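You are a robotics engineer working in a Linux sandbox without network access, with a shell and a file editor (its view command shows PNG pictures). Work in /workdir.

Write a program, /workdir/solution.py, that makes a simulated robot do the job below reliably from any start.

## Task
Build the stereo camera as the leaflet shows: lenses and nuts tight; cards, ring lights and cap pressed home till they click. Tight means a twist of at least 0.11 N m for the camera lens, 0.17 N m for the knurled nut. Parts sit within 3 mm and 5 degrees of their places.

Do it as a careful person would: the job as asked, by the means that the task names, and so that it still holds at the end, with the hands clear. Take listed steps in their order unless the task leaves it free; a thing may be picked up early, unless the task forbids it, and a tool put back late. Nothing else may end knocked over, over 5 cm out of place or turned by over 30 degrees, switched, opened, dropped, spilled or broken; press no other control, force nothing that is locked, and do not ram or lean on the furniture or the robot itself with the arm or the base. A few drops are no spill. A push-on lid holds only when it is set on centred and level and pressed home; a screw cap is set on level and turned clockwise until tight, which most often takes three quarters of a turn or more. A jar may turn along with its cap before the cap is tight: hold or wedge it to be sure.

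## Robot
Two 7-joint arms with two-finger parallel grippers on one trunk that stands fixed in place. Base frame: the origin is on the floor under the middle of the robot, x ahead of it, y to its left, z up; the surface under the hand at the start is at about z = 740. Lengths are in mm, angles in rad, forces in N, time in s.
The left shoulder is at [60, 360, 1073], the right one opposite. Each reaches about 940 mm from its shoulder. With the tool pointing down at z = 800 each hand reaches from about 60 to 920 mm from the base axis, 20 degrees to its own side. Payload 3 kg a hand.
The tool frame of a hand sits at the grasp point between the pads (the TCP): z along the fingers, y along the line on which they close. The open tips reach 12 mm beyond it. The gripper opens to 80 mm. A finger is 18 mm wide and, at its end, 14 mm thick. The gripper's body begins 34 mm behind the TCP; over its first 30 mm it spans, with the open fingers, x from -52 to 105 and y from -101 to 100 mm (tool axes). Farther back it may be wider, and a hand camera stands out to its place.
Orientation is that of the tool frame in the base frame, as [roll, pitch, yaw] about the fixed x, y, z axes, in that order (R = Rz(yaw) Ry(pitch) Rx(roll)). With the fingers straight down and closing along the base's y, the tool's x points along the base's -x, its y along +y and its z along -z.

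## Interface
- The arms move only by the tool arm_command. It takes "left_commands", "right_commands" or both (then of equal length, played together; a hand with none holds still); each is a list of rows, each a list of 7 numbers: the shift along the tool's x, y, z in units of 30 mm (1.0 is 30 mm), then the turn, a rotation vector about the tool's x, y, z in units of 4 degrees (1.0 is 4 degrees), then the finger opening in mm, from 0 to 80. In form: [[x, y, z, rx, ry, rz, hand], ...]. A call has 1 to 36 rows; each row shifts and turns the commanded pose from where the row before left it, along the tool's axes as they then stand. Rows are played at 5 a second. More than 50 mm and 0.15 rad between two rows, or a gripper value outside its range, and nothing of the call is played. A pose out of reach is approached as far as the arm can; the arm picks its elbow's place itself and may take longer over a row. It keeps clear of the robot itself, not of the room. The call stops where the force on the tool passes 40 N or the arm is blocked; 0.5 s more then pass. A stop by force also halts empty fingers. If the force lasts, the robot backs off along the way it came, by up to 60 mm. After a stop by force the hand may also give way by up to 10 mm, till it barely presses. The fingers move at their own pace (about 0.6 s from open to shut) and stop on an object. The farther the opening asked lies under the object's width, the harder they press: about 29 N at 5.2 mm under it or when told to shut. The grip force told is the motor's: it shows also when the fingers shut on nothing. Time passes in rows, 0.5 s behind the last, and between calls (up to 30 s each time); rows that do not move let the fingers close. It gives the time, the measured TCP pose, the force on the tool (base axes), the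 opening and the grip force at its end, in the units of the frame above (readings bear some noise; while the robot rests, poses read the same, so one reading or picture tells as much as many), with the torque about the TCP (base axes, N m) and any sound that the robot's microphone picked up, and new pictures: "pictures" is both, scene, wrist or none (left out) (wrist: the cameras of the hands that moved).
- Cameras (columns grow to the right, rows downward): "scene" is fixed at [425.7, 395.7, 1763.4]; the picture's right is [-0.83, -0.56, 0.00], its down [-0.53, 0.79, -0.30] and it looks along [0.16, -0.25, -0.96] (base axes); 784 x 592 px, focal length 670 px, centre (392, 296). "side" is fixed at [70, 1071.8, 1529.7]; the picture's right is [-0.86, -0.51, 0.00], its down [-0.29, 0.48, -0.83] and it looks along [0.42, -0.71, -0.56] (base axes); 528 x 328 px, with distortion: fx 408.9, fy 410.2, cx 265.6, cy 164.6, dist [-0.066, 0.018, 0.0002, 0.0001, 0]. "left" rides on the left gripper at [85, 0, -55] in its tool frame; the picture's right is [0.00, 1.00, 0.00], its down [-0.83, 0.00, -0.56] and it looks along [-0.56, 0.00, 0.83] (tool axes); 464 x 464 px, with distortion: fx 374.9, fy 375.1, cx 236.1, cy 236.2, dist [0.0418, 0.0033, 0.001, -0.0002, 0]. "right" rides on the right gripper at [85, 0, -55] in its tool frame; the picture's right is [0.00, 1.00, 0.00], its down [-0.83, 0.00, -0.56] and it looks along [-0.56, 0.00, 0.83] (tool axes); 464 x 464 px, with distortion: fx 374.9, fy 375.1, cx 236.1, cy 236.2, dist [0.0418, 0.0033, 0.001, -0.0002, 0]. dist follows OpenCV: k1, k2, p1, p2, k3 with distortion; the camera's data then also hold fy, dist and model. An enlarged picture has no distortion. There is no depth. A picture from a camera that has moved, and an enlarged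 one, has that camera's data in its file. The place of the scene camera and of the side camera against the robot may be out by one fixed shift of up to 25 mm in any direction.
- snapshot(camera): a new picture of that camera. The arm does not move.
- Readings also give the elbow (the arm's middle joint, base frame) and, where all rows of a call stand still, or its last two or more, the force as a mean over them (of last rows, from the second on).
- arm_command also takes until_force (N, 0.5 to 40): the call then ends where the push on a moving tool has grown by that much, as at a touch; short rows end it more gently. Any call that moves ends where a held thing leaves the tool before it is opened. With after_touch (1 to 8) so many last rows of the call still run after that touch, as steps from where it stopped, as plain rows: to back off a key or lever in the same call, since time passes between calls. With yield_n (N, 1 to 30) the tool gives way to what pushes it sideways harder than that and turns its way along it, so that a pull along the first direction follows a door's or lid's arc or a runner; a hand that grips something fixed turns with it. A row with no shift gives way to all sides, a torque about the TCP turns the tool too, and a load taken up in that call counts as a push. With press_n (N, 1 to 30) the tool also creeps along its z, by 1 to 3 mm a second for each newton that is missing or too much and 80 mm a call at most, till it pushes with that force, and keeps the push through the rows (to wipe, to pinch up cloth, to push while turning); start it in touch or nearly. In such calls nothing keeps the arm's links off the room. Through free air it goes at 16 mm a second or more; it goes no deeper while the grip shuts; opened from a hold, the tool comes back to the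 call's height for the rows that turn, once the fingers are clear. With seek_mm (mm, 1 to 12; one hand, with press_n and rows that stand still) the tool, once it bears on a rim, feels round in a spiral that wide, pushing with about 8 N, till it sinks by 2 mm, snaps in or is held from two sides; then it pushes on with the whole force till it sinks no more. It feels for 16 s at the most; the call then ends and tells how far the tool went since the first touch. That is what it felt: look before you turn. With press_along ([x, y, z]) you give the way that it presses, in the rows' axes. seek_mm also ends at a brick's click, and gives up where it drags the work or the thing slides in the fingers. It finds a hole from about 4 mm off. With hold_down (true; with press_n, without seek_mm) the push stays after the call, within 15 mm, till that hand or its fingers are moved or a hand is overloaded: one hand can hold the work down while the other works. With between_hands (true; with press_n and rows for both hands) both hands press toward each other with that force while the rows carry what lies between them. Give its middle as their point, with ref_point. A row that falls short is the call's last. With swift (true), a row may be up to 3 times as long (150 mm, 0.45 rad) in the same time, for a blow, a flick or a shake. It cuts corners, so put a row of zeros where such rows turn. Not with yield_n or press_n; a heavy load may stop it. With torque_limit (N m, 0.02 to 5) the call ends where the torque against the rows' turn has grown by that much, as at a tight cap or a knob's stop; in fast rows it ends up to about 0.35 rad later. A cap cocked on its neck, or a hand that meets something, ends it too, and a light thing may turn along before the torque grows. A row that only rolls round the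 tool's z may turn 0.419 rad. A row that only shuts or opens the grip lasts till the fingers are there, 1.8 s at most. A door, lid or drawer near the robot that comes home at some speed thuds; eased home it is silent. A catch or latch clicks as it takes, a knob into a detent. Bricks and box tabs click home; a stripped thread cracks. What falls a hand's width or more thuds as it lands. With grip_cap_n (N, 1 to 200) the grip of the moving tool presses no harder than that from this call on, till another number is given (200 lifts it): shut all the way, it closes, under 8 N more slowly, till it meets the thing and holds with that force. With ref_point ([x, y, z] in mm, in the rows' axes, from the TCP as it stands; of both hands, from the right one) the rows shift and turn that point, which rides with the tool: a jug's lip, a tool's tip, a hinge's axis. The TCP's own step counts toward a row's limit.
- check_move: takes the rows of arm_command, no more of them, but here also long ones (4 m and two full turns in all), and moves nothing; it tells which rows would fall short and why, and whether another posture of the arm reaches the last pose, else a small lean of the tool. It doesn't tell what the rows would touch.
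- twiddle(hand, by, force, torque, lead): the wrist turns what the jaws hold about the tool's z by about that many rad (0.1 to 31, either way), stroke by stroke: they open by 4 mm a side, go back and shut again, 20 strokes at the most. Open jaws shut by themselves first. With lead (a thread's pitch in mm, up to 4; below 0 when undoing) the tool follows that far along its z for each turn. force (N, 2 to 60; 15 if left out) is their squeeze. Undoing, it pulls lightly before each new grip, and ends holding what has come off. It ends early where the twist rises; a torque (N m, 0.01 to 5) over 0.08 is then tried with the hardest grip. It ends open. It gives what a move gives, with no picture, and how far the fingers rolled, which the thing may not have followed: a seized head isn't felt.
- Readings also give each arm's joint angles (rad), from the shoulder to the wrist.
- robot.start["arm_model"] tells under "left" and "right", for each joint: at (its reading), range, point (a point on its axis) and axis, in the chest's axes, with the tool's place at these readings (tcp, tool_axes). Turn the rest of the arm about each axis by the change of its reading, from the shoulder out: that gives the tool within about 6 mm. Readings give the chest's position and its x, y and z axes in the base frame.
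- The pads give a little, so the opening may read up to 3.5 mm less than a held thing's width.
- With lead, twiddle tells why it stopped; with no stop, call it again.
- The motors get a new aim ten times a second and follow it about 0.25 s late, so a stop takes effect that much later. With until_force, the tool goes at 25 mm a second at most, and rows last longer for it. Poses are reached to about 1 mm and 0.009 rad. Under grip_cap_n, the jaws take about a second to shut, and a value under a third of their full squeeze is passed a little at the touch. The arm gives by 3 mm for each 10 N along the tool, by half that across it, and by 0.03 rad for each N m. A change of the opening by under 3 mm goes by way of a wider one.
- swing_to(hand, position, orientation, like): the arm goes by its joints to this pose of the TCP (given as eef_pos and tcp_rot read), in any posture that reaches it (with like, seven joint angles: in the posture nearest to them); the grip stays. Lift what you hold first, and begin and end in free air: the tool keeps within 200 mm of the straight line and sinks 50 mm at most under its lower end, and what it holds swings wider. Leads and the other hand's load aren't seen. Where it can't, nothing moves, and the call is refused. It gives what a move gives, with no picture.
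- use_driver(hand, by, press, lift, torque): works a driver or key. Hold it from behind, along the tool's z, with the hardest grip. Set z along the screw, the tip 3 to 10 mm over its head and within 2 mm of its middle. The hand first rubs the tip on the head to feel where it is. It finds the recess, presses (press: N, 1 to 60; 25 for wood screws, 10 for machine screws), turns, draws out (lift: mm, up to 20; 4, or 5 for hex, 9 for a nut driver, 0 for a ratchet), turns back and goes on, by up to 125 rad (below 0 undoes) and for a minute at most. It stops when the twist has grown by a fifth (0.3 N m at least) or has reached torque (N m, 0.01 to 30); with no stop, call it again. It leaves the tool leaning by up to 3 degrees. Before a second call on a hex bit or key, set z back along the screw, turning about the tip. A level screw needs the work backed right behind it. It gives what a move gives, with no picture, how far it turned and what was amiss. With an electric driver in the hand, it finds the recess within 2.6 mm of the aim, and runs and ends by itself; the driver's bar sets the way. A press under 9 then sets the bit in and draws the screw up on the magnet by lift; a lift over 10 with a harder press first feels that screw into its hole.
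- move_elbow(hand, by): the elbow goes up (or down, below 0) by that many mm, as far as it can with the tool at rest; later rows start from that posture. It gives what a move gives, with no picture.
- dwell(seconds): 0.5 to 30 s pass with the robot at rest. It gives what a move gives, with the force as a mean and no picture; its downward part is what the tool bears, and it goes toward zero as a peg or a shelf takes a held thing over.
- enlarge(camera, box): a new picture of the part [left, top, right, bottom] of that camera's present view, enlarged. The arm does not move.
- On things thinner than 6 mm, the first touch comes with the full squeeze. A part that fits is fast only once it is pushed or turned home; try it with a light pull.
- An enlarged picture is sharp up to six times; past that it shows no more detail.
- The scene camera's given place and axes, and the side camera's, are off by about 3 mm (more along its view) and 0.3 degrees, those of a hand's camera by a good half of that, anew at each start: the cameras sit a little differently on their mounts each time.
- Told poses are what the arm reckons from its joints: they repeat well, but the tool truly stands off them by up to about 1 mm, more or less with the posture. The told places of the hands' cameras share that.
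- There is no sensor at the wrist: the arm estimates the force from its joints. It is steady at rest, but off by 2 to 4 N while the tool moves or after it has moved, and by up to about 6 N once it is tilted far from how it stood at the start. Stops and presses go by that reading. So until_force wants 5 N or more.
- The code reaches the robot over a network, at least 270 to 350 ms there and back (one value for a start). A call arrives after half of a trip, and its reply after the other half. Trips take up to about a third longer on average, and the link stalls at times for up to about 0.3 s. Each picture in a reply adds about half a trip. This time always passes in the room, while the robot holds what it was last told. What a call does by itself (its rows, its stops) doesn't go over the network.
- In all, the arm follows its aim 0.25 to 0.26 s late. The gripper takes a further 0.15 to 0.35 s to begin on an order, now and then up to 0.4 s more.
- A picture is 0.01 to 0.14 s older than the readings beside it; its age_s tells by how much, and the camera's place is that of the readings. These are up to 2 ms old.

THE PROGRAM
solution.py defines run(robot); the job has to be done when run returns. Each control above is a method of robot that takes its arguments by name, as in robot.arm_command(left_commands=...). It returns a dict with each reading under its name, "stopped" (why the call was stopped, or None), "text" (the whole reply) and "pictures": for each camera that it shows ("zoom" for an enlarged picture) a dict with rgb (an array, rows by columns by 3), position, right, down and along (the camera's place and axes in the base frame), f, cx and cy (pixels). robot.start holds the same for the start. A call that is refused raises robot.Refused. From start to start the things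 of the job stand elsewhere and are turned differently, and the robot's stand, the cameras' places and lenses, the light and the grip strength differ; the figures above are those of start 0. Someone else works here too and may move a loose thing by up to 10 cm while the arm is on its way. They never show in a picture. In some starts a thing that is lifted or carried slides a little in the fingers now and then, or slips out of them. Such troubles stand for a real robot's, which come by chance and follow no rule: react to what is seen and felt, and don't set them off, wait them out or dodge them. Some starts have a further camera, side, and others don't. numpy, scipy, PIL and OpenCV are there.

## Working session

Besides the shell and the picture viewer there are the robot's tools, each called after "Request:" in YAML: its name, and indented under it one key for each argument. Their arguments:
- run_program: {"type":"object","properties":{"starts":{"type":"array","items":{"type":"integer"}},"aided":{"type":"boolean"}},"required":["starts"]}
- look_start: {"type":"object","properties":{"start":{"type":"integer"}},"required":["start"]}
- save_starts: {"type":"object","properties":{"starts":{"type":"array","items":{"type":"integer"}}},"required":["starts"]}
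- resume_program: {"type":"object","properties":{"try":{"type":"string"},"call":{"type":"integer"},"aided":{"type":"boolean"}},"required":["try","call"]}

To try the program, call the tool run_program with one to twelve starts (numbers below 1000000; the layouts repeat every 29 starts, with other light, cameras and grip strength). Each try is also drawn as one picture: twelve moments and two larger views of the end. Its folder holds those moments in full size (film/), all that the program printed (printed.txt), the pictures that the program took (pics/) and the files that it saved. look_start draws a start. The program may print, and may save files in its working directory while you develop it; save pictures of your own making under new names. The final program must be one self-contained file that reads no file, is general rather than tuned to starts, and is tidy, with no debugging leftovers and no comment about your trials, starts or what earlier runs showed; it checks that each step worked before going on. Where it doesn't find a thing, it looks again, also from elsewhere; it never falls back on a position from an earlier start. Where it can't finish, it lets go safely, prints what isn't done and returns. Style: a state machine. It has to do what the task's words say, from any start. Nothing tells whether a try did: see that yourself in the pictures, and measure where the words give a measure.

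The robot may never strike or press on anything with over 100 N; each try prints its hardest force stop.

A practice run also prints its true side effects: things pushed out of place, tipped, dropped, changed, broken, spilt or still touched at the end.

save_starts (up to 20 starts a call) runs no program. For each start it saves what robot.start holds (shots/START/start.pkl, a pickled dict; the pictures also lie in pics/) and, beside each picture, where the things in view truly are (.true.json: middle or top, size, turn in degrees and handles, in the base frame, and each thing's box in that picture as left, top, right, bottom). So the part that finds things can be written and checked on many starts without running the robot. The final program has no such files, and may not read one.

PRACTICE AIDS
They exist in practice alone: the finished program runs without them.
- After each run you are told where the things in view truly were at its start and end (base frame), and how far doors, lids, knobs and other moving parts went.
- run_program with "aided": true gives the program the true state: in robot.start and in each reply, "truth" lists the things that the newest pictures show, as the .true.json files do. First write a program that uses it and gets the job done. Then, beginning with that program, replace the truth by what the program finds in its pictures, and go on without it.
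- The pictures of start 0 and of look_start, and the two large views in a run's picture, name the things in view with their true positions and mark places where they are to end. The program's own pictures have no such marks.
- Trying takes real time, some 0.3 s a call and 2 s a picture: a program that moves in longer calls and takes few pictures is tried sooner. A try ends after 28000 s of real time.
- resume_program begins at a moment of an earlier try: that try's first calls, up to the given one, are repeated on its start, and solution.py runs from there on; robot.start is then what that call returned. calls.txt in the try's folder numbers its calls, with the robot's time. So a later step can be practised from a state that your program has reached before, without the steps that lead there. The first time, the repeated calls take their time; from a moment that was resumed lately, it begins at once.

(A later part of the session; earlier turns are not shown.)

```bash
cd /workdir; wc -l src/*; cat build.sh; grep -n "def " src/f_build.py
```

```text
   273 src/a_shapes.py
   249 src/b_vision.py
   217 src/c_survey.py
   218 src/c_tumbled.py
   229 src/d_arm.py
   612 src/e_plan.py
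   657 src/f_build.py
    77 src/z_debug.py
  2532 total
#!/bin/bash
# build.sh [debug] [extra file]
cd /workdir
cat src/[a-y]_*.py > solution.py
if [ "$1" = debug ]; then
  echo "STATES_TO_LOG = [n for n in 'survey calibrate choose examine sight approach grasp drag carry set_down put_down fasten start_thread spin ratchet tighten push_home inspect tick_off recover finish'.split() if hasattr(Builder, n)]" >> solution.py
  cat src/z_debug.py >> solution.py
  [ -n "$2" ] && cat $2 >> solution.py
fi
python -m py_compile solution.py && wc -l solution.py
34:    def __init__(self, robot):
42:    def begin_step(self):
46:    def run(self):
59:    def assembly(self):
63:    def scene(self):
67:    def missing(self):
72:    def seat(self):
80:    def host(self, seat):
86:    def clear_height(self, arm, poses):
96:    def travel(self, arm, goal):
103:    def cross(self, arm, goal):
125:    def park(self, arm):
135:    def look_from(self, arm, pose):
141:    def observe(self, arm):
154:    def locate_assembly(self, view, seat, load=()):
170:    def locate_stud(self, view, seat):
176:    def measure_load(self, arm, view):
181:        def trial(drop, swing, sideways, upward, degrees, handicap):
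201:    def search(self, views, faintest):
222:    def find_assembly(self, survey):
241:    def find_standing(self, survey, kind):
250:    def find_fixture(self, survey, kind):
263:    def strike_off(self, thing):
270:    def survey(self):
282:    def calibrate(self):
295:    def choose(self):
311:    def examine(self):
341:    def sight(self):
357:    def approach(self):
383:    def grasp(self):
405:    def drag(self):
416:    def carry(self):
430:    def check_hold(self, arm):
434:    def set_down(self):
450:        def is_in():
466:    def feel_for_opening(self, arm, is_in):
484:    def let_go(self, part, certainty):
492:    def open_hand(self):
497:    def put_down(self):
510:    def fasten(self):
522:    def push_home(self):
534:    def start_thread(self):
550:    def spin(self):
560:    def ratchet(self):
573:    def tighten(self):
596:    def inspect(self):
613:    def tick_off(self):
621:    def recover(self):
645:    def finish(self):
656:def run(robot):
```

```bash
cd /workdir; cat src/f_build.py
```

```text
# ---------------------------------------------------------------------------------------------
# The state machine
# ---------------------------------------------------------------------------------------------

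SEARCH_ORDER = ('hood', 'leaflet', 'green card', 'blue card', 'holder', 'ring light', 'projector',
                'cube', 'filter', 'cap', 'nut', 'lens')
HOLDER_FLOOR = TABLE + 5
CLEAR_HEIGHT = TABLE + 92       # above any loose part
SEATED = 2.2                    # how far from home a part may be seen and count as there
MOST_SETBACKS, MOST_CHOICES = 16, 50    # for one step

# Where to try a card's slot, along and across it.
TAPS = [(1.6, 0), (-1.6, 0), (0, 1.4), (0, -1.4), (1.6, 1.4), (-1.6, -1.4), (1.6, -1.4),
        (-1.6, 1.4), (3.2, 0), (-3.2, 0)]

# Where the hands look from, as [x, y, z, yaw, tilt]: first from the robot's side, then from others.
FIRST_VIEWS = {
    'left': [(620, 480, 1150, 0, 20), (740, 300, 1100, 0, 0), (620, 180, 1150, 0, 20)],
    'right': [(620, -340, 1150, 0, 20), (740, -160, 1100, 0, 0), (620, -100, 1150, 0, 20)],
}
OTHER_VIEWS = {
    'left': [(720, 620, 1060, 30, 15), (790, 380, 1060, -90, 15), (770, 160, 1060, -90, 15),
             (520, 200, 1060, -90, 25), (540, 560, 1100, 0, 20)],
    'right': [(720, -400, 1060, -30, 15), (790, -300, 1060, 90, 15), (770, -130, 1060, 90, 15),
              (520, -150, 1060, 90, 25), (540, -420, 1100, 0, 20)],
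}


class Builder:
    """Works through the leaflet. Each state is a method that returns the next one."""

    def __init__(self, robot):
        self.robot = robot
        self.arms = [Arm(robot, 'left'), Arm(robot, 'right')]
        self.base, self.mounted, self.loose, self.fixtures = None, [], [], {}
        self.tabletop, self.searched, self.mirages = None, None, []
        self.move, self.stale = None, False
        self.begin_step()

    def begin_step(self):
        self.setbacks, self.choices, self.failed = 0, 0, []
        self.watchful, self.fastened = True, False

    def run(self):
        state = self.survey
        while state and self.setbacks <= MOST_SETBACKS + 3:
            try:
                state = state()
            except (Setback, self.robot.Refused, ValueError) as trouble:
                print(f'Setback: {trouble}')
                self.setbacks += 1
                state = self.recover
        for kind, _ in STEPS[len(self.mounted):]:
            print(f'Not done: {kind}')

    @property
    def assembly(self):
        return [self.base] + self.mounted if self.base else []

    @property
    def scene(self):
        return self.assembly + self.loose + list(self.fixtures.values())

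    @property
    def missing(self):
        """The kinds of the parts that are still to be fitted and are not on the map."""
        wanted = Counter(kind for kind, _ in STEPS[len(self.mounted):])
        return list((wanted - Counter(thing.kind for thing in self.loose)).elements())

    def seat(self):
        """Where the part of the present step belongs, judged from the part that takes it."""
        kind, along = step = STEPS[len(self.mounted)]
        seat = nominal_seat(self.base, step)
        host = self.host(seat)
        seat.position[:2] = host.to_room([0 if host.kind == 'cube' else along, 0, 0])[:2]
        return seat

    def host(self, seat):
        return min((thing for thing in self.assembly if thing.kind == SEATINGS[seat.kind].host),
                   key=lambda thing: np.linalg.norm(thing.position - seat.position))

    # ----- Getting about -----

    def clear_height(self, arm, poses):
        """The least height of the TCP at which hand and load clear everything at these poses."""
        load = [arm.load.outline(10.0)] if arm.load else []
        points = np.vstack([BODY_POINTS, finger_points(round(arm.opening))] + load)
        poses = np.array([at_height(pose, 0) for pose in poses])
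        height = (24 if arm.load else 16) - Ground(self.scene).headroom(poses, points, 18).min()
        if arm.load and self.move.is_on_the_spot:
            return height
        return max(height, CLEAR_HEIGHT - TABLE - BARE_TABLE.headroom(poses, points, 2).min())

    def travel(self, arm, goal):
        """Takes a hand over everything to a pose, or as far down toward it as is clear."""
        for other in self.arms:
            if other is not arm or arm.winding.max() > WOUND and not arm.load:
                self.park(other)
        self.cross(arm, goal)

    def cross(self, arm, goal):
        pace, goal = LADEN if arm.load else SWIFT, np.array(goal, float)
        goal = arm.drawn_in([at_height(goal, max(goal[2], self.clear_height(arm, [goal])))])[0]
        start, change = arm.pose, goal - arm.pose
        count = 1 + int(max(np.linalg.norm(change[:2]) / pace[0],
                            np.linalg.norm(change[3:]) / pace[1]))
        first = at_height(start, max(start[2], min(goal[2], CLEAR_HEIGHT)))
        path = np.linspace(first, goal, 3 * count + 1)
        path[:, 2] = np.maximum(path[:, 2], self.clear_height(arm, arm.drawn_in(path)))
        if path[0, 2] > start[2] + 1:
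            arm.to_height(path[0, 2], LADEN if arm.load else STEADY).wait()
        for pose in arm.drawn_in(path[3::3]):
            arm.to(pose, (1.4 * pace[0], pace[1] + 0.1))
        if path[-1, 2] > goal[2] + 1:
            arm.wait().to(goal, STEADY)
        arm.wait().play(swift=pace is SWIFT)
        if np.abs(arm.measured - goal).max() > 3:
            arm.to(goal).wait().play()
        if np.abs(arm.measured - goal).max() > 6:
            self.failed.append((arm, goal))
            raise OutOfReach(f'the {arm.side} arm fell short')

    def park(self, arm):
        rest = np.array([420, 570 * arm.sign, FREE_AIR, 0, 0, 0])
        if np.abs(arm.pose - rest).max() > 10:
            with suppress(Setback):
                self.cross(arm, rest)
        if np.abs(arm.pose - rest).max() > 10 or (arm.winding > [WOUND, 0.75, 0.75]).any():
            arm.unwind(rest)

    # ----- Looking -----

    def look_from(self, arm, pose):
        """A picture from a pose, or from as near to it as the arm gets."""
        with suppress(OutOfReach):
            self.travel(arm, pose)
        return arm.look()

    def observe(self, arm):
        """Takes a picture, and notes if it shows something near the hand that is not on the map."""
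        view = arm.look()
        if self.watchful:
            survey = Survey([view])
            for thing in self.scene + ([arm.held] if arm.load else []):
                survey.explain(thing, 10.0)
            strange = survey.share(set(HUES) - {'table', 'blue'}, TABLE + 10) > 0.8
            near = np.linalg.norm(GRID - arm.pose[:2], axis=2) < 220
            strange = (strange & near & self.tabletop).astype(np.uint8)
            self.stale |= bool(cv2.erode(strange, np.ones((4, 4), np.uint8)).any())
        return view

    def locate_assembly(self, view, seat, load=()):
        """Fits what is built so far, above all around a seat."""
        level = slide(Z, TABLE - self.base.position[2])
        rest = without(self.scene, *self.assembly) + list(load)
        trials = [(level, on_table(self.base, 4, 1), 0), (level, on_table(self.base, 10, 3), 0.05)]
        _, group = best_fit([view], self.assembly, rest, trials, seat.position)
        ways = on_table(self.base, 1, 0.5) + [slide(Z, 0.7)]
        score, count = fit([view], group, rest, ways, False, seat.position)
        if score < 0.35 or count < 40:
            raise Setback('the base is not where it was')
        self.base, *self.mounted = group
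        host = self.host(seat)
        if host is not self.base:
            ways = [slide(X, 0.4), slide(Y, 0.4), swivel(Z, 0.2)]
            fit([view], [host], self.assembly + rest, ways, False, seat.position)

    def locate_stud(self, view, seat):
        """Moves a nut's seat to where the stud itself shows, since the hood has some play."""
        stud = Thing('stud', seat.position, seat.axes)
        if fit([view], [stud], self.mounted, on_table(stud, 3, 0))[0] > 0.6:
            seat.position = stud.position

    def measure_load(self, arm, view):
        """Fits the held part, to learn how it lies in the fingers, in which it may have slid."""
        part, (along, across, _) = arm.held, turn(Z, arm.pose[3]).T
        lever = part.position - arm.measured[:3]

        def trial(drop, swing, sideways, upward, degrees, handicap):
            twist = slide(turn(across, swing) @ lever - lever - drop * Z, 1) + swivel(across, swing)
            ways = [slide(along, sideways), slide(Z, upward), swivel(across, degrees),
                    slide(across, 0.7)]
            return twist, ways + ([] if part.looks_round else [swivel(Z, 0.5)]), handicap

        trials = [trial(0, 0, 0.8, 0.4, 0.3, 0), trial(0, 0, 2, 0.7, 2, 0.1)]
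        for drop in np.arange(6, min(part.corners()[:, 2].max() - arm.pose[2] + 18, 27), 9):
            trials += [trial(drop, 0, 1, 2.5, 3, 0.15), trial(drop, 0, 1.5, 2.5, 6, 0.25)]
        if self.move.retries:
            trials += [trial(0, swing, 2, 2, 3, 0.15) for swing in (-18, -9, 9, 18)]
        score, (part,) = best_fit([view], [part], self.scene, trials)
        if score > 0.3:
            rise = part.position[2] - arm.held.position[2]
            part.position[2] -= rise * (0 < rise < 3)   # the arm knows heights better than that
            arm.load = in_tool(part, arm.measured)
        if part.kind == 'hood' and not self.move.retries:
            if score < 0.3 or lengthwise_error(view, part) > 15:
                raise Setback('the fingers have the hood off its middle')

    def search(self, views, faintest):
        """Brings the map up to date. Tells whether it then has the base and all the parts."""
        survey = Survey(views)
        self.searched = survey.tabletop
        self.tabletop = self.searched if self.tabletop is None else self.tabletop
        if not self.find_assembly(survey):
            return False
        for thing in self.assembly:
            survey.explain(thing)
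        self.loose = [thing for thing in self.loose
                      if thing.certainty == GUESSED or survey.still_shows(thing, self.scene)]
        for thing in self.loose:
            survey.explain(thing)
        for kind in SEARCH_ORDER:
            (self.find_standing if kind in SEATINGS else self.find_fixture)(survey, kind)
        for kind in self.missing:
            if kind == self.seat().kind or sum(mirage.kind == kind for mirage in self.mirages) < 2:
                merit, guess = likeliest_place(kind, views, self.scene, self.searched, self.mirages)
                self.loose += [guess] if merit > faintest else []
        return not self.missing

    def find_assembly(self, survey):
        """Looks for what is built so far, both where it was and where its colours show."""
        anchor = next((thing for thing in self.mounted if thing.kind == 'hood'), self.base)
        model = (standing(anchor.kind, 0, 0, 0, anchor.position[2]) if anchor
                 else standing('base', 0, 0))
        found = [thing for sure, thing in survey.find(model, 1, []) if sure > 0.4]
        if not self.mounted:
            self.base = found[0] if found else self.base
            return bool(found)
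        views = {survey.best_view(thing, self.loose) for thing in [anchor] + found}
        twists = [np.r_[(thing.position - anchor.position)[:2], 0, 0, 0, 0]
                  + swivel(Z, wrap(thing.yaw - anchor.yaw, SYMMETRY[anchor.kind]))
                  for thing in [anchor] + found]
        score, group = best_fit(list(views), self.assembly, [],
                                [(twist, on_table(anchor, 5, 2), 0) for twist in twists])
        if score > 0.35:
            self.base, *self.mounted = group
        return score > 0.35

    def find_standing(self, survey, kind):
        """Looks for missing parts that stand. Once one may have fallen, that is only a guess."""
        model = standing(kind, 0, 0, 0, HOLDER_FLOOR if 'card' in kind else TABLE)
        for sure, thing in survey.find(model, self.missing.count(kind), self.scene):
            if sure * credit(thing.middle, kind, self.mirages) > (0.5 if self.move else 0.28):
                thing.certainty = GUESSED if self.move else PRESUMED
                self.loose.append(thing)
                survey.explain(thing)

    def find_fixture(self, survey, kind):
        """Notes the leaflet, or the holder that the cards stand in."""
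        cards = [thing.position[:2] for thing in self.loose if 'card' in thing.kind]
        if kind not in self.fixtures:
            if kind == 'leaflet' and (board := survey.leaflet()):
                self.fixtures[kind] = board
            gap = cards[1] - cards[0] if len(cards) == 2 else np.zeros(2)
            if kind == 'holder' and 45 < np.linalg.norm(gap) < 75:
                yaw = np.degrees(np.arctan2(gap[1], gap[0]))
                self.fixtures[kind] = standing(kind, *np.mean(cards, 0), yaw)
        if kind in self.fixtures:
            survey.explain(self.fixtures[kind], 4.0)

    def strike_off(self, thing):
        self.loose = without(self.loose, thing)
        self.mirages.append(thing)
        raise Setback(f'the {thing.kind} is not where it was thought to be')

    # ----- States that find out what to do -----

    def survey(self):
        views = []
        for places, faintest in ((FIRST_VIEWS, 0.3), (OTHER_VIEWS, 0.02)):
            views += [self.look_from(arm, [*place, 0])
                      for arm in self.arms for place in places[arm.side]]
            if self.search(views, faintest):
                break
        self.stale = False
        if not self.base:
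            raise Setback('the base is nowhere to be seen')
        return self.calibrate

    def calibrate(self):
        """Each hand looks at the base from three sides to learn how its camera sits."""
        for arm in self.arms[::-1]:
            if arm.mount is None:
                place, bearing = self.base.position[:2], arm.bearing(self.base.position)
                views = [self.look_from(arm, [*place, 900, bearing + twist, 0, 0])
                         for twist in (0, 80, -80)]
                mount, score, misfit = calibrate(views, self.base, self.scene)
                if score < 0.3 or misfit > 0.9:
                    raise Setback('the base is not where it was')
                arm.mount = mount
        return self.choose

    def choose(self):
        self.choices += 1
        if len(self.mounted) == len(STEPS) or self.choices > MOST_CHOICES:
            return self.finish
        if self.stale or any(thing.certainty == GUESSED for thing in self.assembly):
            self.watchful = False
            return self.survey
        if any(thing.certainty == GUESSED for thing in self.loose):
            return self.examine
        move = Planner(self.arms, self.assembly, self.loose, list(self.fixtures.values()),
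                       self.tabletop, self.failed).next_move(self.seat())
        if not move:
< truncated lines 307-343 >
....arm
        self.travel(arm, at_height(self.move.place, 900))
        view = self.observe(arm)
        self.locate_assembly(view, self.move.target)
        self.move.target = self.seat()
        for index, part in enumerate(self.mounted):
            ways, rest = on_table(part, 1, 1) + [slide(Z, 1)], without(self.assembly, part)
            score, count = fit([view], [part.copy()], rest, ways, False)
            if score < 0.2 and count > 40 and not SEATINGS[part.kind].clicks:
                print(f'A {part.kind} has been knocked out of its seat')
                del self.mounted[index:]
                return self.finish
        return self.approach

    def approach(self):
        """Looks at the part from just above it, and takes aim."""
        move, arm, is_long = self.move, self.move.arm, self.move.part.is_long
        arm.opening = min(move.width + (LOOSE if move.is_resumed else WIDE), 80)
        self.travel(arm, [*move.pick[:2], move.pick[2] + (90 if is_long else 60), move.pick[3],
                          max(move.pick[4], -26), move.pick[5]])
        view, part = self.observe(arm), move.part.copy()
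        score, count = fit([view], [part], without(self.scene, move.part),
                           on_table(part, 4, 2 if is_long else 5))
        if score < 0.25 and move.part.certainty == PRESUMED:
            self.strike_off(move.part)
        if score < (0.55 if move.part.certainty == PRESUMED else 0.25) or count < 25:
            self.failed.append((arm, move.pick))
            move.part.certainty = GUESSED
        if self.stale or move.part.certainty == GUESSED:
            return self.choose
        swing = Rotation.from_matrix(part.axes @ move.part.axes.T).as_rotvec(degrees=True)[2]
        move.pick = turned_about(move.pick, move.part.middle, swing)
        move.pick[:3] += part.middle - move.part.middle
        move.part.position, move.part.axes = part.position, part.axes
        for pose in [move.pick] + ([move.place] if abs(move.place[4]) > 28 else []):
            if not arm.reaches([at_height(pose, arm.pose[2]), pose]):
                self.failed.append((arm, pose))
                return self.choose
        return self.grasp

    def grasp(self):
        move, arm = self.move, self.move.arm
        short = move.pick - slide(tool_axes(move.pick)[:, 2], 7 * move.part.is_long)
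        arm.to_over(short, move.part.corners()[:, 2].max() + 20 - short[2])
        arm.to(short, GUARDED).to(move.pick, GUARDED)
        is_stopped = arm.play(until_force=10) and arm.pose[2] > move.pick[2] + 2
        if not is_stopped:
            arm.grip(move.width + move.squeeze).wait().play(grip_cap_n=200)
        if is_stopped or not arm.grips(move.width):
            self.failed.append((arm, move.pick))
            move.part.certainty = GUESSED
            raise Setback(f'the fingers did not get hold of the {move.part.kind}')
        if move.is_drag:
            return self.drag
        arm.load, self.fastened = in_tool(move.part, at_height(move.pick, arm.measured[2])), False
        self.loose = without(self.loose, move.part)
        self.base = None if move.part is self.base else self.base
        if move.is_resumed:
            return self.fasten
        arm.to_height(arm.pose[2] + 14, (7, 2))
        return self.carry

    def drag(self):
        """Slides the camera without lifting it, and has the table looked over afterward."""
        move, arm = self.move, self.move.arm
        start = arm.measured
        arm.to(np.r_[move.place[:2], arm.pose[2:]], GUARDED).wait().play(until_force=20)
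        for thing in self.assembly:
            thing.position[:2] += (arm.measured - start)[:2]
        self.open_hand()
        self.cross(arm, arm.pose)
        return self.survey

    def carry(self):
        move, arm = self.move, self.move.arm
        self.travel(arm, move.place)
        self.check_hold(arm)
        if not move.is_tumble:
            view = self.observe(arm)
            self.measure_load(arm, view)
            if move.is_step and arm.load.kind != 'hood':
                self.locate_assembly(view, move.target, [arm.held])
                move.target = self.seat()
            if move.is_step and arm.load.kind == 'nut':
                self.locate_stud(view, move.target)
        return self.set_down

    def check_hold(self, arm):
        if not arm.grips(self.move.width):
            raise Setback(f'the {self.move.part.kind} has left the fingers')

    def set_down(self):
        """Lowers the part by touch, and feels for the opening if it lands on the rim."""
        move, arm = self.move, self.move.arm
        kind = move.part.kind
        is_slotted = move.is_step or 'card' in kind and not move.is_tumble
        seating = SEATINGS[kind] if is_slotted else Seating(0, 0, 9)
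        goal = move.place.copy() if move.is_tumble else arm.pose_for(move.target, move.place)
        if move.is_step:
            goal[2] += TABLE - self.base.position[2] + (kind in THREADS and THREADS[kind].travel)
        arm.clicked = False
        arm.to_over(goal, 70 if kind == 'hood' else seating.depth + 24)
        if is_slotted:
            arm.grip(move.width + FIRM).play()
        if not arm.to(at_height(goal, goal[2] + seating.depth + 6), GUARDED).play(until_force=9):
            arm.to(at_height(arm.pose + goal - arm.measured, arm.pose[2] - 2), CREEP)

        def is_in():
            return arm.clicked or arm.measured[2] - goal[2] < seating.entered

        for force in (6, 12):
            arm.to_height(goal[2] - 0.3 * force - 3, CREEP).play(until_force=force)
            if is_in():
                break
        if is_slotted and not is_in():
            with suppress(Setback):
                self.feel_for_opening(arm, is_in)
        self.check_hold(arm)
        # Lifting a lens might pull its cube out; a part that was taken back has no other place.
        if not is_in() and seating.host != 'cube' and move.retries <= MOST_RETRIES:
            raise Setback(f'the {kind} does not go in')
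        return self.fasten if move.is_step else self.put_down

    def feel_for_opening(self, arm, is_in):
        """Seeks the opening for a part that has landed on its rim."""
        kind, centre = arm.load.kind, arm.pose
        if 'card' in kind:          # rubbing on the rim would swivel it in the fingers
            for tap in TAPS:
                above = centre + slide(turn(Z, centre[3]) @ [*tap, 3], 1)
                arm.to_height(above[2], CREEP).to(above, CREEP).wait()
                arm.to_height(centre[2] - 8, CREEP).play(until_force=7)
                if is_in():
                    break
        elif kind in THREADS:       # a harder push would drag the base
            for phase in np.linspace(0, np.pi, 30):
                radius = (2 + self.move.retries) * np.sin(phase)
                arm.to(centre + slide(turn(Z, 458 * phase) @ X, radius))
            arm.wait(3).play(press_n=3)
        else:
            arm.wait(3).play(press_n=9, seek_mm=3)

    def let_go(self, part, certainty):
        """Takes a part off the hand's account and puts it on the map."""
        self.move.arm.load, part.certainty = None, certainty
        if part.kind == 'base':
            self.base = part
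        else:
            self.loose.append(part)

    def open_hand(self):
        arm = self.move.arm
        arm.grip(max(self.move.width + LOOSE, arm.opening)).wait()
        arm.to_height(arm.pose[2] + 24, (8, 2))

    def put_down(self):
        move, arm = self.move, self.move.arm
        if move.is_tumble:
            self.let_go(move.target, GUESSED)
        else:
            held, floor = arm.held, move.target.position[2]
            self.let_go(standing(held.kind, *held.position[:2], held.yaw, floor), PRESUMED)
        self.open_hand()
        self.cross(arm, arm.pose)
        return self.choose

    # ----- States that fasten a part in its seat -----

    def fasten(self):
        move, arm = self.move, self.move.arm
        if move.part.kind in THREADS:
            return self.start_thread
        home = arm.pose_for(move.target, arm.pose)[2]
        self.let_go(move.target, GUESSED)
        clicks = SEATINGS[move.part.kind].clicks
        if clicks or move.is_resumed:
            arm.grip(move.width + FIRM).to_height(home - 8, CREEP).play(until_force=18)
        self.open_hand()
        return self.push_home if clicks and not arm.clicked else self.inspect

    def push_home(self):
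        """Presses on a part with the fingertips, where the grip was too weak to make it click."""
        move, arm = self.move, self.move.arm
        tip = tool_axes(move.place) @ [-9 * np.sign(round(move.place[4])), 0, 12]
        top = at_height(move.target.position, move.target.corners()[:, 2].max())
        touch = np.r_[top - tip, move.place[3:]]
        above = at_height(touch, touch[2] + 23)
        arm.to_height(above[2]).grip(move.width - 24).to(above).play()
        self.fastened = arm.to_height(touch[2] - 14, CREEP).play(until_force=30)
        arm.to(above, (8, 2))
        return self.inspect

    def start_thread(self):
        """Turns the part under a light push, swaying a little so that it finds the thread."""
        move, arm = self.move, self.move.arm
        thread, start, centre = THREADS[move.part.kind], arm.pose, arm.held.position
        for index, angle in enumerate(np.linspace(0, thread.stroke, 7)[1:]):
            sway = slide([np.cos(2.2 * index), np.sin(2.2 * index), 0], 0.8 * (index < 5))
            arm.to(turned_about(start, centre, -angle) + sway, (5, 8))
        arm.play(press_n=4)
        self.check_hold(arm)
        move.target.position[:2] = arm.held.position[:2]
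        self.let_go(move.target, GUESSED)
        move.place = GRIPS[move.part.kind][0].pose(move.target, move.place[3], thread.tilt)
        move.place[2] += thread.travel - 1
        arm.grip(move.width + LOOSE).to(screwed(move.place, thread.stroke)).play()
        return self.ratchet if thread.tilt else self.spin

    def spin(self):
        """Screws a part home with the wrist alone."""
        arm, thread = self.move.arm, THREADS[self.move.part.kind]
        for _ in range(3):
            if arm.twiddle(by=12, force=15, torque=thread.torque, lead=thread.pitch):
                self.fastened = True
                self.open_hand()
                return self.inspect
        raise Setback(f'the {self.move.part.kind} does not get tight')

    def ratchet(self):
        """Runs a part down its thread in short strokes of a leaning hand, which clears the hood."""
        move, arm, thread = self.move, self.move.arm, THREADS[self.move.part.kind]
        turns = (move.part.position[2] - move.target.position[2] if move.is_resumed
                 else thread.travel) / thread.pitch
        for _ in range(int(360 * turns / thread.stroke / 3)):
            for _ in range(3):
                arm.grip(move.width + LOOSE).to(move.place, STROKE).grip(move.width + GENTLE)
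                arm.to(screwed(move.place, thread.stroke), STROKE).wait()
            arm.play(swift=True)
            self.check_hold(arm)
        return self.tighten

    def tighten(self):
        """Goes on in firm strokes that begin slowly, till two of them have met the full twist.

        In some postures the arm does not feel the twist. A part whose height was measured before
        it was taken up again has then had two turns to spare, and the pads have slipped on it.
        """
        move, arm, thread = self.move, self.move.arm, THREADS[self.move.part.kind]
        place, met = at_height(move.place, move.place[2] - 3), 0
        for _ in range(11):
            arm.grip(move.width + LOOSE).to(place, STROKE).wait().play(swift=True)
            arm.grip(0).wait().play(grip_cap_n=31)
            self.check_hold(arm)
            is_tight = arm.to(screwed(place, 21), CREEP).wait().play(torque_limit=thread.torque)
            arm.to(screwed(place, 36 if is_tight else thread.stroke), GUARDED).wait().play()
            met += is_tight
            if met == 2:
                break
        if met < 2 and not move.is_resumed:
            raise Setback(f'the {move.part.kind} does not get tight')
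        self.fastened = True
        self.open_hand()
        return self.inspect

    def inspect(self):
        """Looks whether the part sits where it should. If in doubt, it is left to be examined."""
        move, arm = self.move, self.move.arm
        self.cross(arm, [*move.place[:2], move.place[2] + (95 if move.part.kind == 'hood' else 60),
                         move.place[3], max(move.place[4], -26), 0])
        view = self.observe(arm)
        if move.part.kind != 'hood':
            self.locate_assembly(view, move.target)
        part, across = self.seat(), turn(Z, arm.pose[3])[:, 1]
        ways = [slide(Z, 3), slide(across, 1)]
        score, _ = fit([view], [part], without(self.scene, move.target), ways)
        is_seen_home = score > 0.5 and abs(part.position[2] - self.seat().position[2]) < SEATED
        if not is_seen_home and not (SEATINGS[part.kind].clicks and arm.clicked):
            return self.choose
        self.loose.remove(move.target)
        return self.tick_off

    def tick_off(self):
        self.mounted.append(self.seat())
        self.mirages = []
        self.begin_step()
        return self.choose

    # ----- States for when something goes wrong, and for the end -----

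    def recover(self):
        """Tries again with what is still held, or puts it back and looks the table over."""
        move = self.move
        for arm in self.arms:
            arm.rows = []
            arm.take_bearings()
            if arm.load and arm.grips(move.width):
                if self.setbacks > MOST_SETBACKS:
                    return self.finish
                is_futile = arm.had_mishap or move.is_tumble or arm.load.kind == 'hood'
                move.retries = max(move.retries + 1, MOST_RETRIES * is_futile)
                if move.retries == MOST_RETRIES:
                    self.failed.append((arm, move.place))
                    self.move, self.stale = move.undone(), True
                arm.to_height(arm.pose[2] + 15, (5, 2))
                if arm.winding.max() > WOUND:
                    arm.unwind(arm.pose)
                return self.carry
            arm.load = None
            if arm.opening < arm.reading('grip_width') + 4:
                arm.grip(arm.reading('grip_width') + LOOSE).wait()
            arm.to_height(max(arm.pose[2], self.clear_height(arm, [arm.pose])), (15, 2)).play()
        return self.survey if self.setbacks <= MOST_SETBACKS else self.finish

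    def finish(self):
        """Sets down whatever is still held, and takes both hands clear."""
        for arm in self.arms:
            if arm.load:
                arm.to_height(TABLE, GUARDED).play(until_force=8)
                self.let_go(arm.held, GUESSED)
                self.open_hand()
        for arm in self.arms:
            self.park(arm)


def run(robot):
    Builder(robot).run()
```

```bash
cd /workdir; sed -n 303,346p src/f_build.py; echo ------; cat src/d_arm.py
```

```text
            return self.examine
        move = Planner(self.arms, self.assembly, self.loose, list(self.fixtures.values()),
                       self.tabletop, self.failed).next_move(self.seat())
        if not move:
            raise Setback(f'there is no way to fetch a {self.seat().kind}')
        self.move = move
        return self.sight if move.is_step and move.part.kind == 'hood' else self.approach

    def examine(self):
        """Looks at a part from three sides to tell how it lies."""
        guess = next(thing for thing in self.loose if thing.certainty == GUESSED)
        arm = min(self.arms, key=lambda arm: np.linalg.norm(arm.shoulder - guess.middle))
        is_far = np.linalg.norm((arm.shoulder - guess.middle)[:2]) > 760
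        middle, spread = (0, 55) if is_far else (np.mean(arm.twist_range), 115)
        twists = middle + np.array([spread, 0, -spread]) + (0, 25, -25)[self.setbacks % 3]
        size = np.linalg.norm(guess.bounds.half)
        offset = [min(20 - 0.6 * size, 0), 0, 50 + 1.3 * size]
        views = [self.look_from(arm, [*guess.middle + turn(Z, yaw) @ offset, yaw, 0, 0])
                 for yaw in arm.bearing(guess.middle) + twists]
        seat = self.seat()
        if seat.distance(guess.middle[None])[0] < 20 and guess.kind != 'hood':
            self.locate_assembly(views[1], seat)
        sure, part = identify(guess, views, without(self.scene, guess), self.searched)
        seat = self.seat()
        if sure < (0.5 if by_leaflet(part.middle, self.scene, 60) else 0.35):   # paper deceives
            self.strike_off(guess)
        self.loose.remove(guess)
        if has_entered(part, seat):
            is_fast = self.fastened or part.kind not in THREADS and not SEATINGS[part.kind].clicks
            if is_fast and part.position[2] - seat.position[2] < SEATED:
                return self.tick_off
            part = seat.placed([*seat.position[:2], part.position[2]], seat.axes)
        part.certainty = EXAMINED
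        self.loose.append(part)
        return self.choose

    # ----- States that move a part -----

    def sight(self):
        """Looks at all that the hood is to cover, which the hand can't see once it holds it."""
        arm = self.move.arm
        self.travel(arm, at_height(self.move.place, 900))
        view = self.observe(arm)
        self.locate_assembly(view, self.move.target)
------


# ---------------------------------------------------------------------------------------------
# The arms
# ---------------------------------------------------------------------------------------------
# A pose is [x, y, z, yaw, tilt, roll]. At zero angles the fingers point down and close along y,
# with the camera on the robot's side. A tilt above zero raises the camera.

# Paces, in mm and degrees a row.
SWIFT, STEADY, LADEN, GUARDED, CREEP = (70, 16), (45, 8), (34, 8), (5, 4), (2, 1.5)
STROKE = (30, 21)
UPPER_ARM, FOREARM, FULL_STRETCH = 326.5, 392.5, 719.0
FREE_AIR = 1040                 # a height at which an arm may swing about
WOUND = 1.5                     # rad; joints turned further than this may run into their ends
MISHAPS = ('left the tool', 'passed its limit', 'blocked')


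class Setback(Exception):
    """A step did not go as planned."""


class OutOfReach(Setback):
    """An arm did not get to where it was sent."""


def tool_axes(poses):
    angles = np.asarray(poses)[..., [3, 5, 4]] + [0, 0, 180]
    return Rotation.from_euler('ZXY', angles, degrees=True).as_matrix()


def pose_from(position, axes, near_yaw):
    yaw, roll, tilt = Rotation.from_matrix(axes).as_euler('ZXY', degrees=True)
    return np.r_[position, near_yaw + wrap(yaw - near_yaw), wrap(tilt - 180), roll]


def at_height(pose, z):
    return np.r_[pose[:2], z, pose[3:]]


def screwed(pose, degrees):
    """The pose after a clockwise turn about the vertical through the TCP."""
    return pose - degrees * np.eye(6)[3]


def in_tool(thing, pose):
    axes = tool_axes(pose)
    return thing.placed((thing.position - pose[:3]) @ axes, axes.T @ thing.axes)


def in_room(load, pose):
    axes = tool_axes(pose)
    return load.placed(pose[:3] + axes @ load.position, axes @ load.axes)


def turned_about(pose, centre, degrees):
    """The pose after a turn about the vertical through `centre`."""
    place = centre[:2] + turn(Z, degrees)[:2, :2] @ (pose[:2] - centre[:2])
    return np.r_[place, pose[2], pose[3] + degrees, pose[4:]]


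class Arm:
    """One arm: collects rows, plays them, and keeps track of its pose and of what it holds."""

    def __init__(self, robot, side):
        self.robot, self.side, self.reply = robot, side, robot.start
        self.sign = 1 if side == 'left' else -1
        self.shoulder = np.array(robot.start['chest position']) + [60, 360 * self.sign, 0]
        self.twist_range = (-164 - 45 * self.sign, 164 - 45 * self.sign)
        self.rows, self.opening, self.clicked = [], 80.0, False
        self.mount, self.load = None, None
        self.take_bearings()

    def take_bearings(self):
        """Reads the pose afresh, counting the turns of the wrist from its last joint."""
        twist = self.sign * np.degrees(self.reading('joint angles')[6])
        self.pose = np.array([0, 0, 0, self.bearing(self.reading('eef_pos')) + twist, 0, 0])
        self.pose = self.measured

    def reading(self, name):
        return np.array(self.reply[f'{self.side}_{name}'], float)

    def grips(self, width):
        return abs(self.reading('grip_width') - width) < 2.5 and self.reading('grip_force') > 3

    @property
    def had_mishap(self):
        return any(words in (self.reply.get('stopped') or '') for words in MISHAPS)

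    @property
    def measured(self):
        axes = Rotation.from_euler('xyz', self.reading('tcp_rot')).as_matrix()
        return pose_from(self.reading('eef_pos'), axes, self.pose[3])

    @property
    def held(self):
        return in_room(self.load, self.measured)

    def pose_for(self, target, near):
        """The pose, close to `near`, that has the load upright at a target."""
        axes = tool_axes(near)
        axes = Rotation.from_rotvec(np.cross(axes @ self.load.axes[:, 2], Z)).as_matrix() @ axes
        if target.kind in SYMMETRY:
            yaw = self.load.placed(target.position, axes @ self.load.axes).yaw
            axes = turn(Z, wrap(target.yaw - yaw, min(SYMMETRY[target.kind], 180))) @ axes
        return pose_from(target.position - axes @ self.load.position, axes, near[3])

    def bearing(self, points):
        off = points[..., :2] - self.shoulder[:2]
        return np.degrees(np.arctan2(off[..., 1], off[..., 0]))

    def posture(self, poses):
        """For each pose: the stretch of the arm, the twist of its wrist, the wrist's place."""
        axes = tool_axes(poses)
        flange = poses[:, :3] - 207 * axes[:, :, 2] - self.shoulder

        def outward(forearm):
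            return unit(forearm - axes[:, :, 2] * (forearm * axes[:, :, 2]).sum(1, keepdims=True))

        wrist = flange - 88 * outward(flange)
        stretch, along = np.linalg.norm(wrist, axis=1), unit(wrist)
        bend = (stretch ** 2 + FOREARM ** 2 - UPPER_ARM ** 2) / (2 * stretch * FOREARM)
        bend = bend.clip(-1, 1)
        away = outward(along * bend[:, None]
                       - unit(Z - along * along[:, 2:]) * np.sqrt(1 - bend ** 2)[:, None])
        own, rough = np.einsum('ni,nij->nj', away, axes), poses[:, 3] - self.bearing(poses)
        twist = rough + wrap(np.degrees(np.arctan2(-own[:, 1], -own[:, 0])) - rough)
        return stretch, twist, self.shoulder + flange - 88 * away

    def drawn_in(self, poses):
        """The poses, those out of reach moved toward the shoulder."""
        poses = np.array(poses, float)
        for _ in range(4):
            excess = np.maximum(self.posture(poses)[0] - (FULL_STRETCH - 4), 0)
            poses[:, :2] -= unit(poses[:, :2] - self.shoulder[:2]) * excess[:, None]
        return poses

    def to(self, goal, pace=STEADY):
        """Adds the rows that lead to a pose."""
        change = goal - self.pose
        count = max(np.linalg.norm(change[:3]) / pace[0], np.linalg.norm(change[3:]) / pace[1], 1)
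        for pose in np.linspace(self.pose, goal, int(np.ceil(count - 1e-6)) + 1)[1:]:
            axes = tool_axes(self.pose)
            rotation = Rotation.from_matrix(axes.T @ tool_axes(pose)).as_rotvec(degrees=True)
            self.rows.append([*((pose - self.pose)[:3] @ axes / 30).tolist(),
                              *(rotation / 4).tolist(), self.opening])
            self.pose = pose
        return self

    def to_height(self, z, pace=STEADY):
        return self.to(at_height(self.pose, z), pace)

    def to_over(self, goal, height):
        """Moves level till it is over a pose, then down to `height` above it."""
        self.to(at_height(goal, self.pose[2]))
        self.to_height(min(self.pose[2], goal[2] + height), (25, 2)).play()

    def wait(self, count=1):
        self.rows += [[0.0] * 6 + [self.opening]] * count
        return self

    def grip(self, opening):
        self.opening = float(np.clip(opening, 0, 80))
        return self.wait()

    def play(self, **options):
        """Plays the rows collected. Only a move that feels its way may stop early."""
        rows, self.rows = self.rows, []
        if 'press_n' in options:
            options['press_along'] = (-Z @ tool_axes(self.measured)).tolist()
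        for first in range(0, len(rows), 36):
            self.reply = self.robot.arm_command(
                **{f'{self.side}_commands': rows[first:first + 36]}, **options)
            self.clicked |= any(line.startswith('heard') and ('snap' in line or 'click' in line)
                                for line in self.reply['text'].splitlines())
            if self.reply['stopped']:
                break
        feels = bool(options.keys() & {'until_force', 'press_n', 'torque_limit'})
        stopped, measured = self.reply['stopped'], self.measured
        if stopped or 'seek_mm' in options:
            self.pose = measured
        elif 'press_n' in options:
            self.pose[2] = measured[2] - 0.3 * options['press_n']
        elif not feels:
            slack = np.array([0.8, 0.8, 0.8, 0.5, 0.5, 0.5])
            self.pose = measured + np.clip(self.pose - measured, -slack, slack)
        if self.load and (self.reading('grip_width') < 4 or self.reading('grip_force') < 3):
            raise Setback(f'the {self.load.kind} has left the fingers')
        if stopped and (not feels or self.had_mishap):
            raise Setback(f'the {self.side} arm was {stopped.split(";")[0]}')
        return bool(stopped)

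    def twiddle(self, **options):
        """Turns what stands between the fingers. Tells whether it reached the torque asked for."""
        self.reply = self.robot.twiddle(hand=self.side, **options)
        self.opening = float(self.reading('grip_width'))
        self.take_bearings()
        return 'torque asked' in (self.reply['stopped'] or '')

    @property
    def winding(self):
        """How far the joints that turn about the arm's length are from their middle."""
        return np.abs(self.reading('joint angles')[[0, 2, 4]])

    def unwind(self, pose):
        """Rises into free air and swings over a pose, in the posture that the arm began with."""
        self.to_height(max(self.pose[2], FREE_AIR), LADEN).play()
        pose = self.drawn_in([at_height(pose, FREE_AIR)])[0]
        self.reply = self.robot.swing_to(
            hand=self.side, position=pose[:3].tolist(),
            orientation=Rotation.from_matrix(tool_axes(pose)).as_euler('xyz').tolist(),
            like=list(self.robot.start[f'{self.side}_joint angles']))
        self.take_bearings()

    def reaches(self, poses):
        """Asks the robot whether the arm could go through these poses from where it stands."""
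        start = self.pose
        for pose in poses:
            self.to(pose, (200, 30))
        rows, self.rows, self.pose = self.rows[:36], [], start
        reply = self.robot.check_move(**{f'{self.side}_commands': rows})
        return 'would fall short' not in reply['text']

    def look(self):
        """A new picture of the hand's camera."""
        width = self.robot.start['pictures'][self.side]['rgb'].shape[1]
        picture = self.robot.enlarge(camera=self.side, box=[0, 0, width, width])['pictures']['zoom']
        pose, opening = self.measured, float(self.reading('grip_width'))
        hand = Thing('hand', pose[:3], tool_axes(pose), fingers(opening, 1))
        return View(picture, hand, np.zeros(6) if self.mount is None else self.mount)
```

```bash
cd /workdir; cat t17.py; python t17.py nut runs/040_* runs/039_* 2>&1 | tail -70
```

```text
import glob,re,sys
import numpy as np
rows=[]
for f in sorted(sum([glob.glob(f'/workdir/runs/{r}_*/log.txt') for r in sys.argv[2:]],[])):
    L=open(f).read().split('\n'); kind=None; pick=None
    for i,l in enumerate(L):
        if l.startswith('   plan'): kind=l.split()[2] if ' step ' in l else None
        if "'grip_': 200" in l: pick=eval(re.search(r'\} (\[[^\]]*\])',l).group(1))[2]
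        if l.startswith('== set_down') and kind==sys.argv[1]:
            zs=[]; j=i+1
            while not L[j].startswith(('==','!!')):
                m=re.search(r"\{'(until|press)': (\d+)[^}]*\} (\[[^\]]*\])",L[j])
                if m: zs.append((m.group(1)[0]+m.group(2),eval(m.group(3))[2]))
                j+=1
            res=L[j][:14]
            k=j+1; st=None
            if 'fasten' in res:
                while 'press' not in L[k]: k+=1
                st=eval(re.search(r"\} (\[[^\]]*\])",L[k]).group(1))[2]
            dep={'nut':8,'lens':9}[kind]
            if zs: print(f.split('/')[-2],i,'pick',pick,'goal %.1f'%(zs[0][1]-dep),' '.join('%s:%.1f'%(a,z-zs[0][1]+dep) for a,z in zs[1:]),'abs %.1f'%zs[-1][1],res[:9],st)
```

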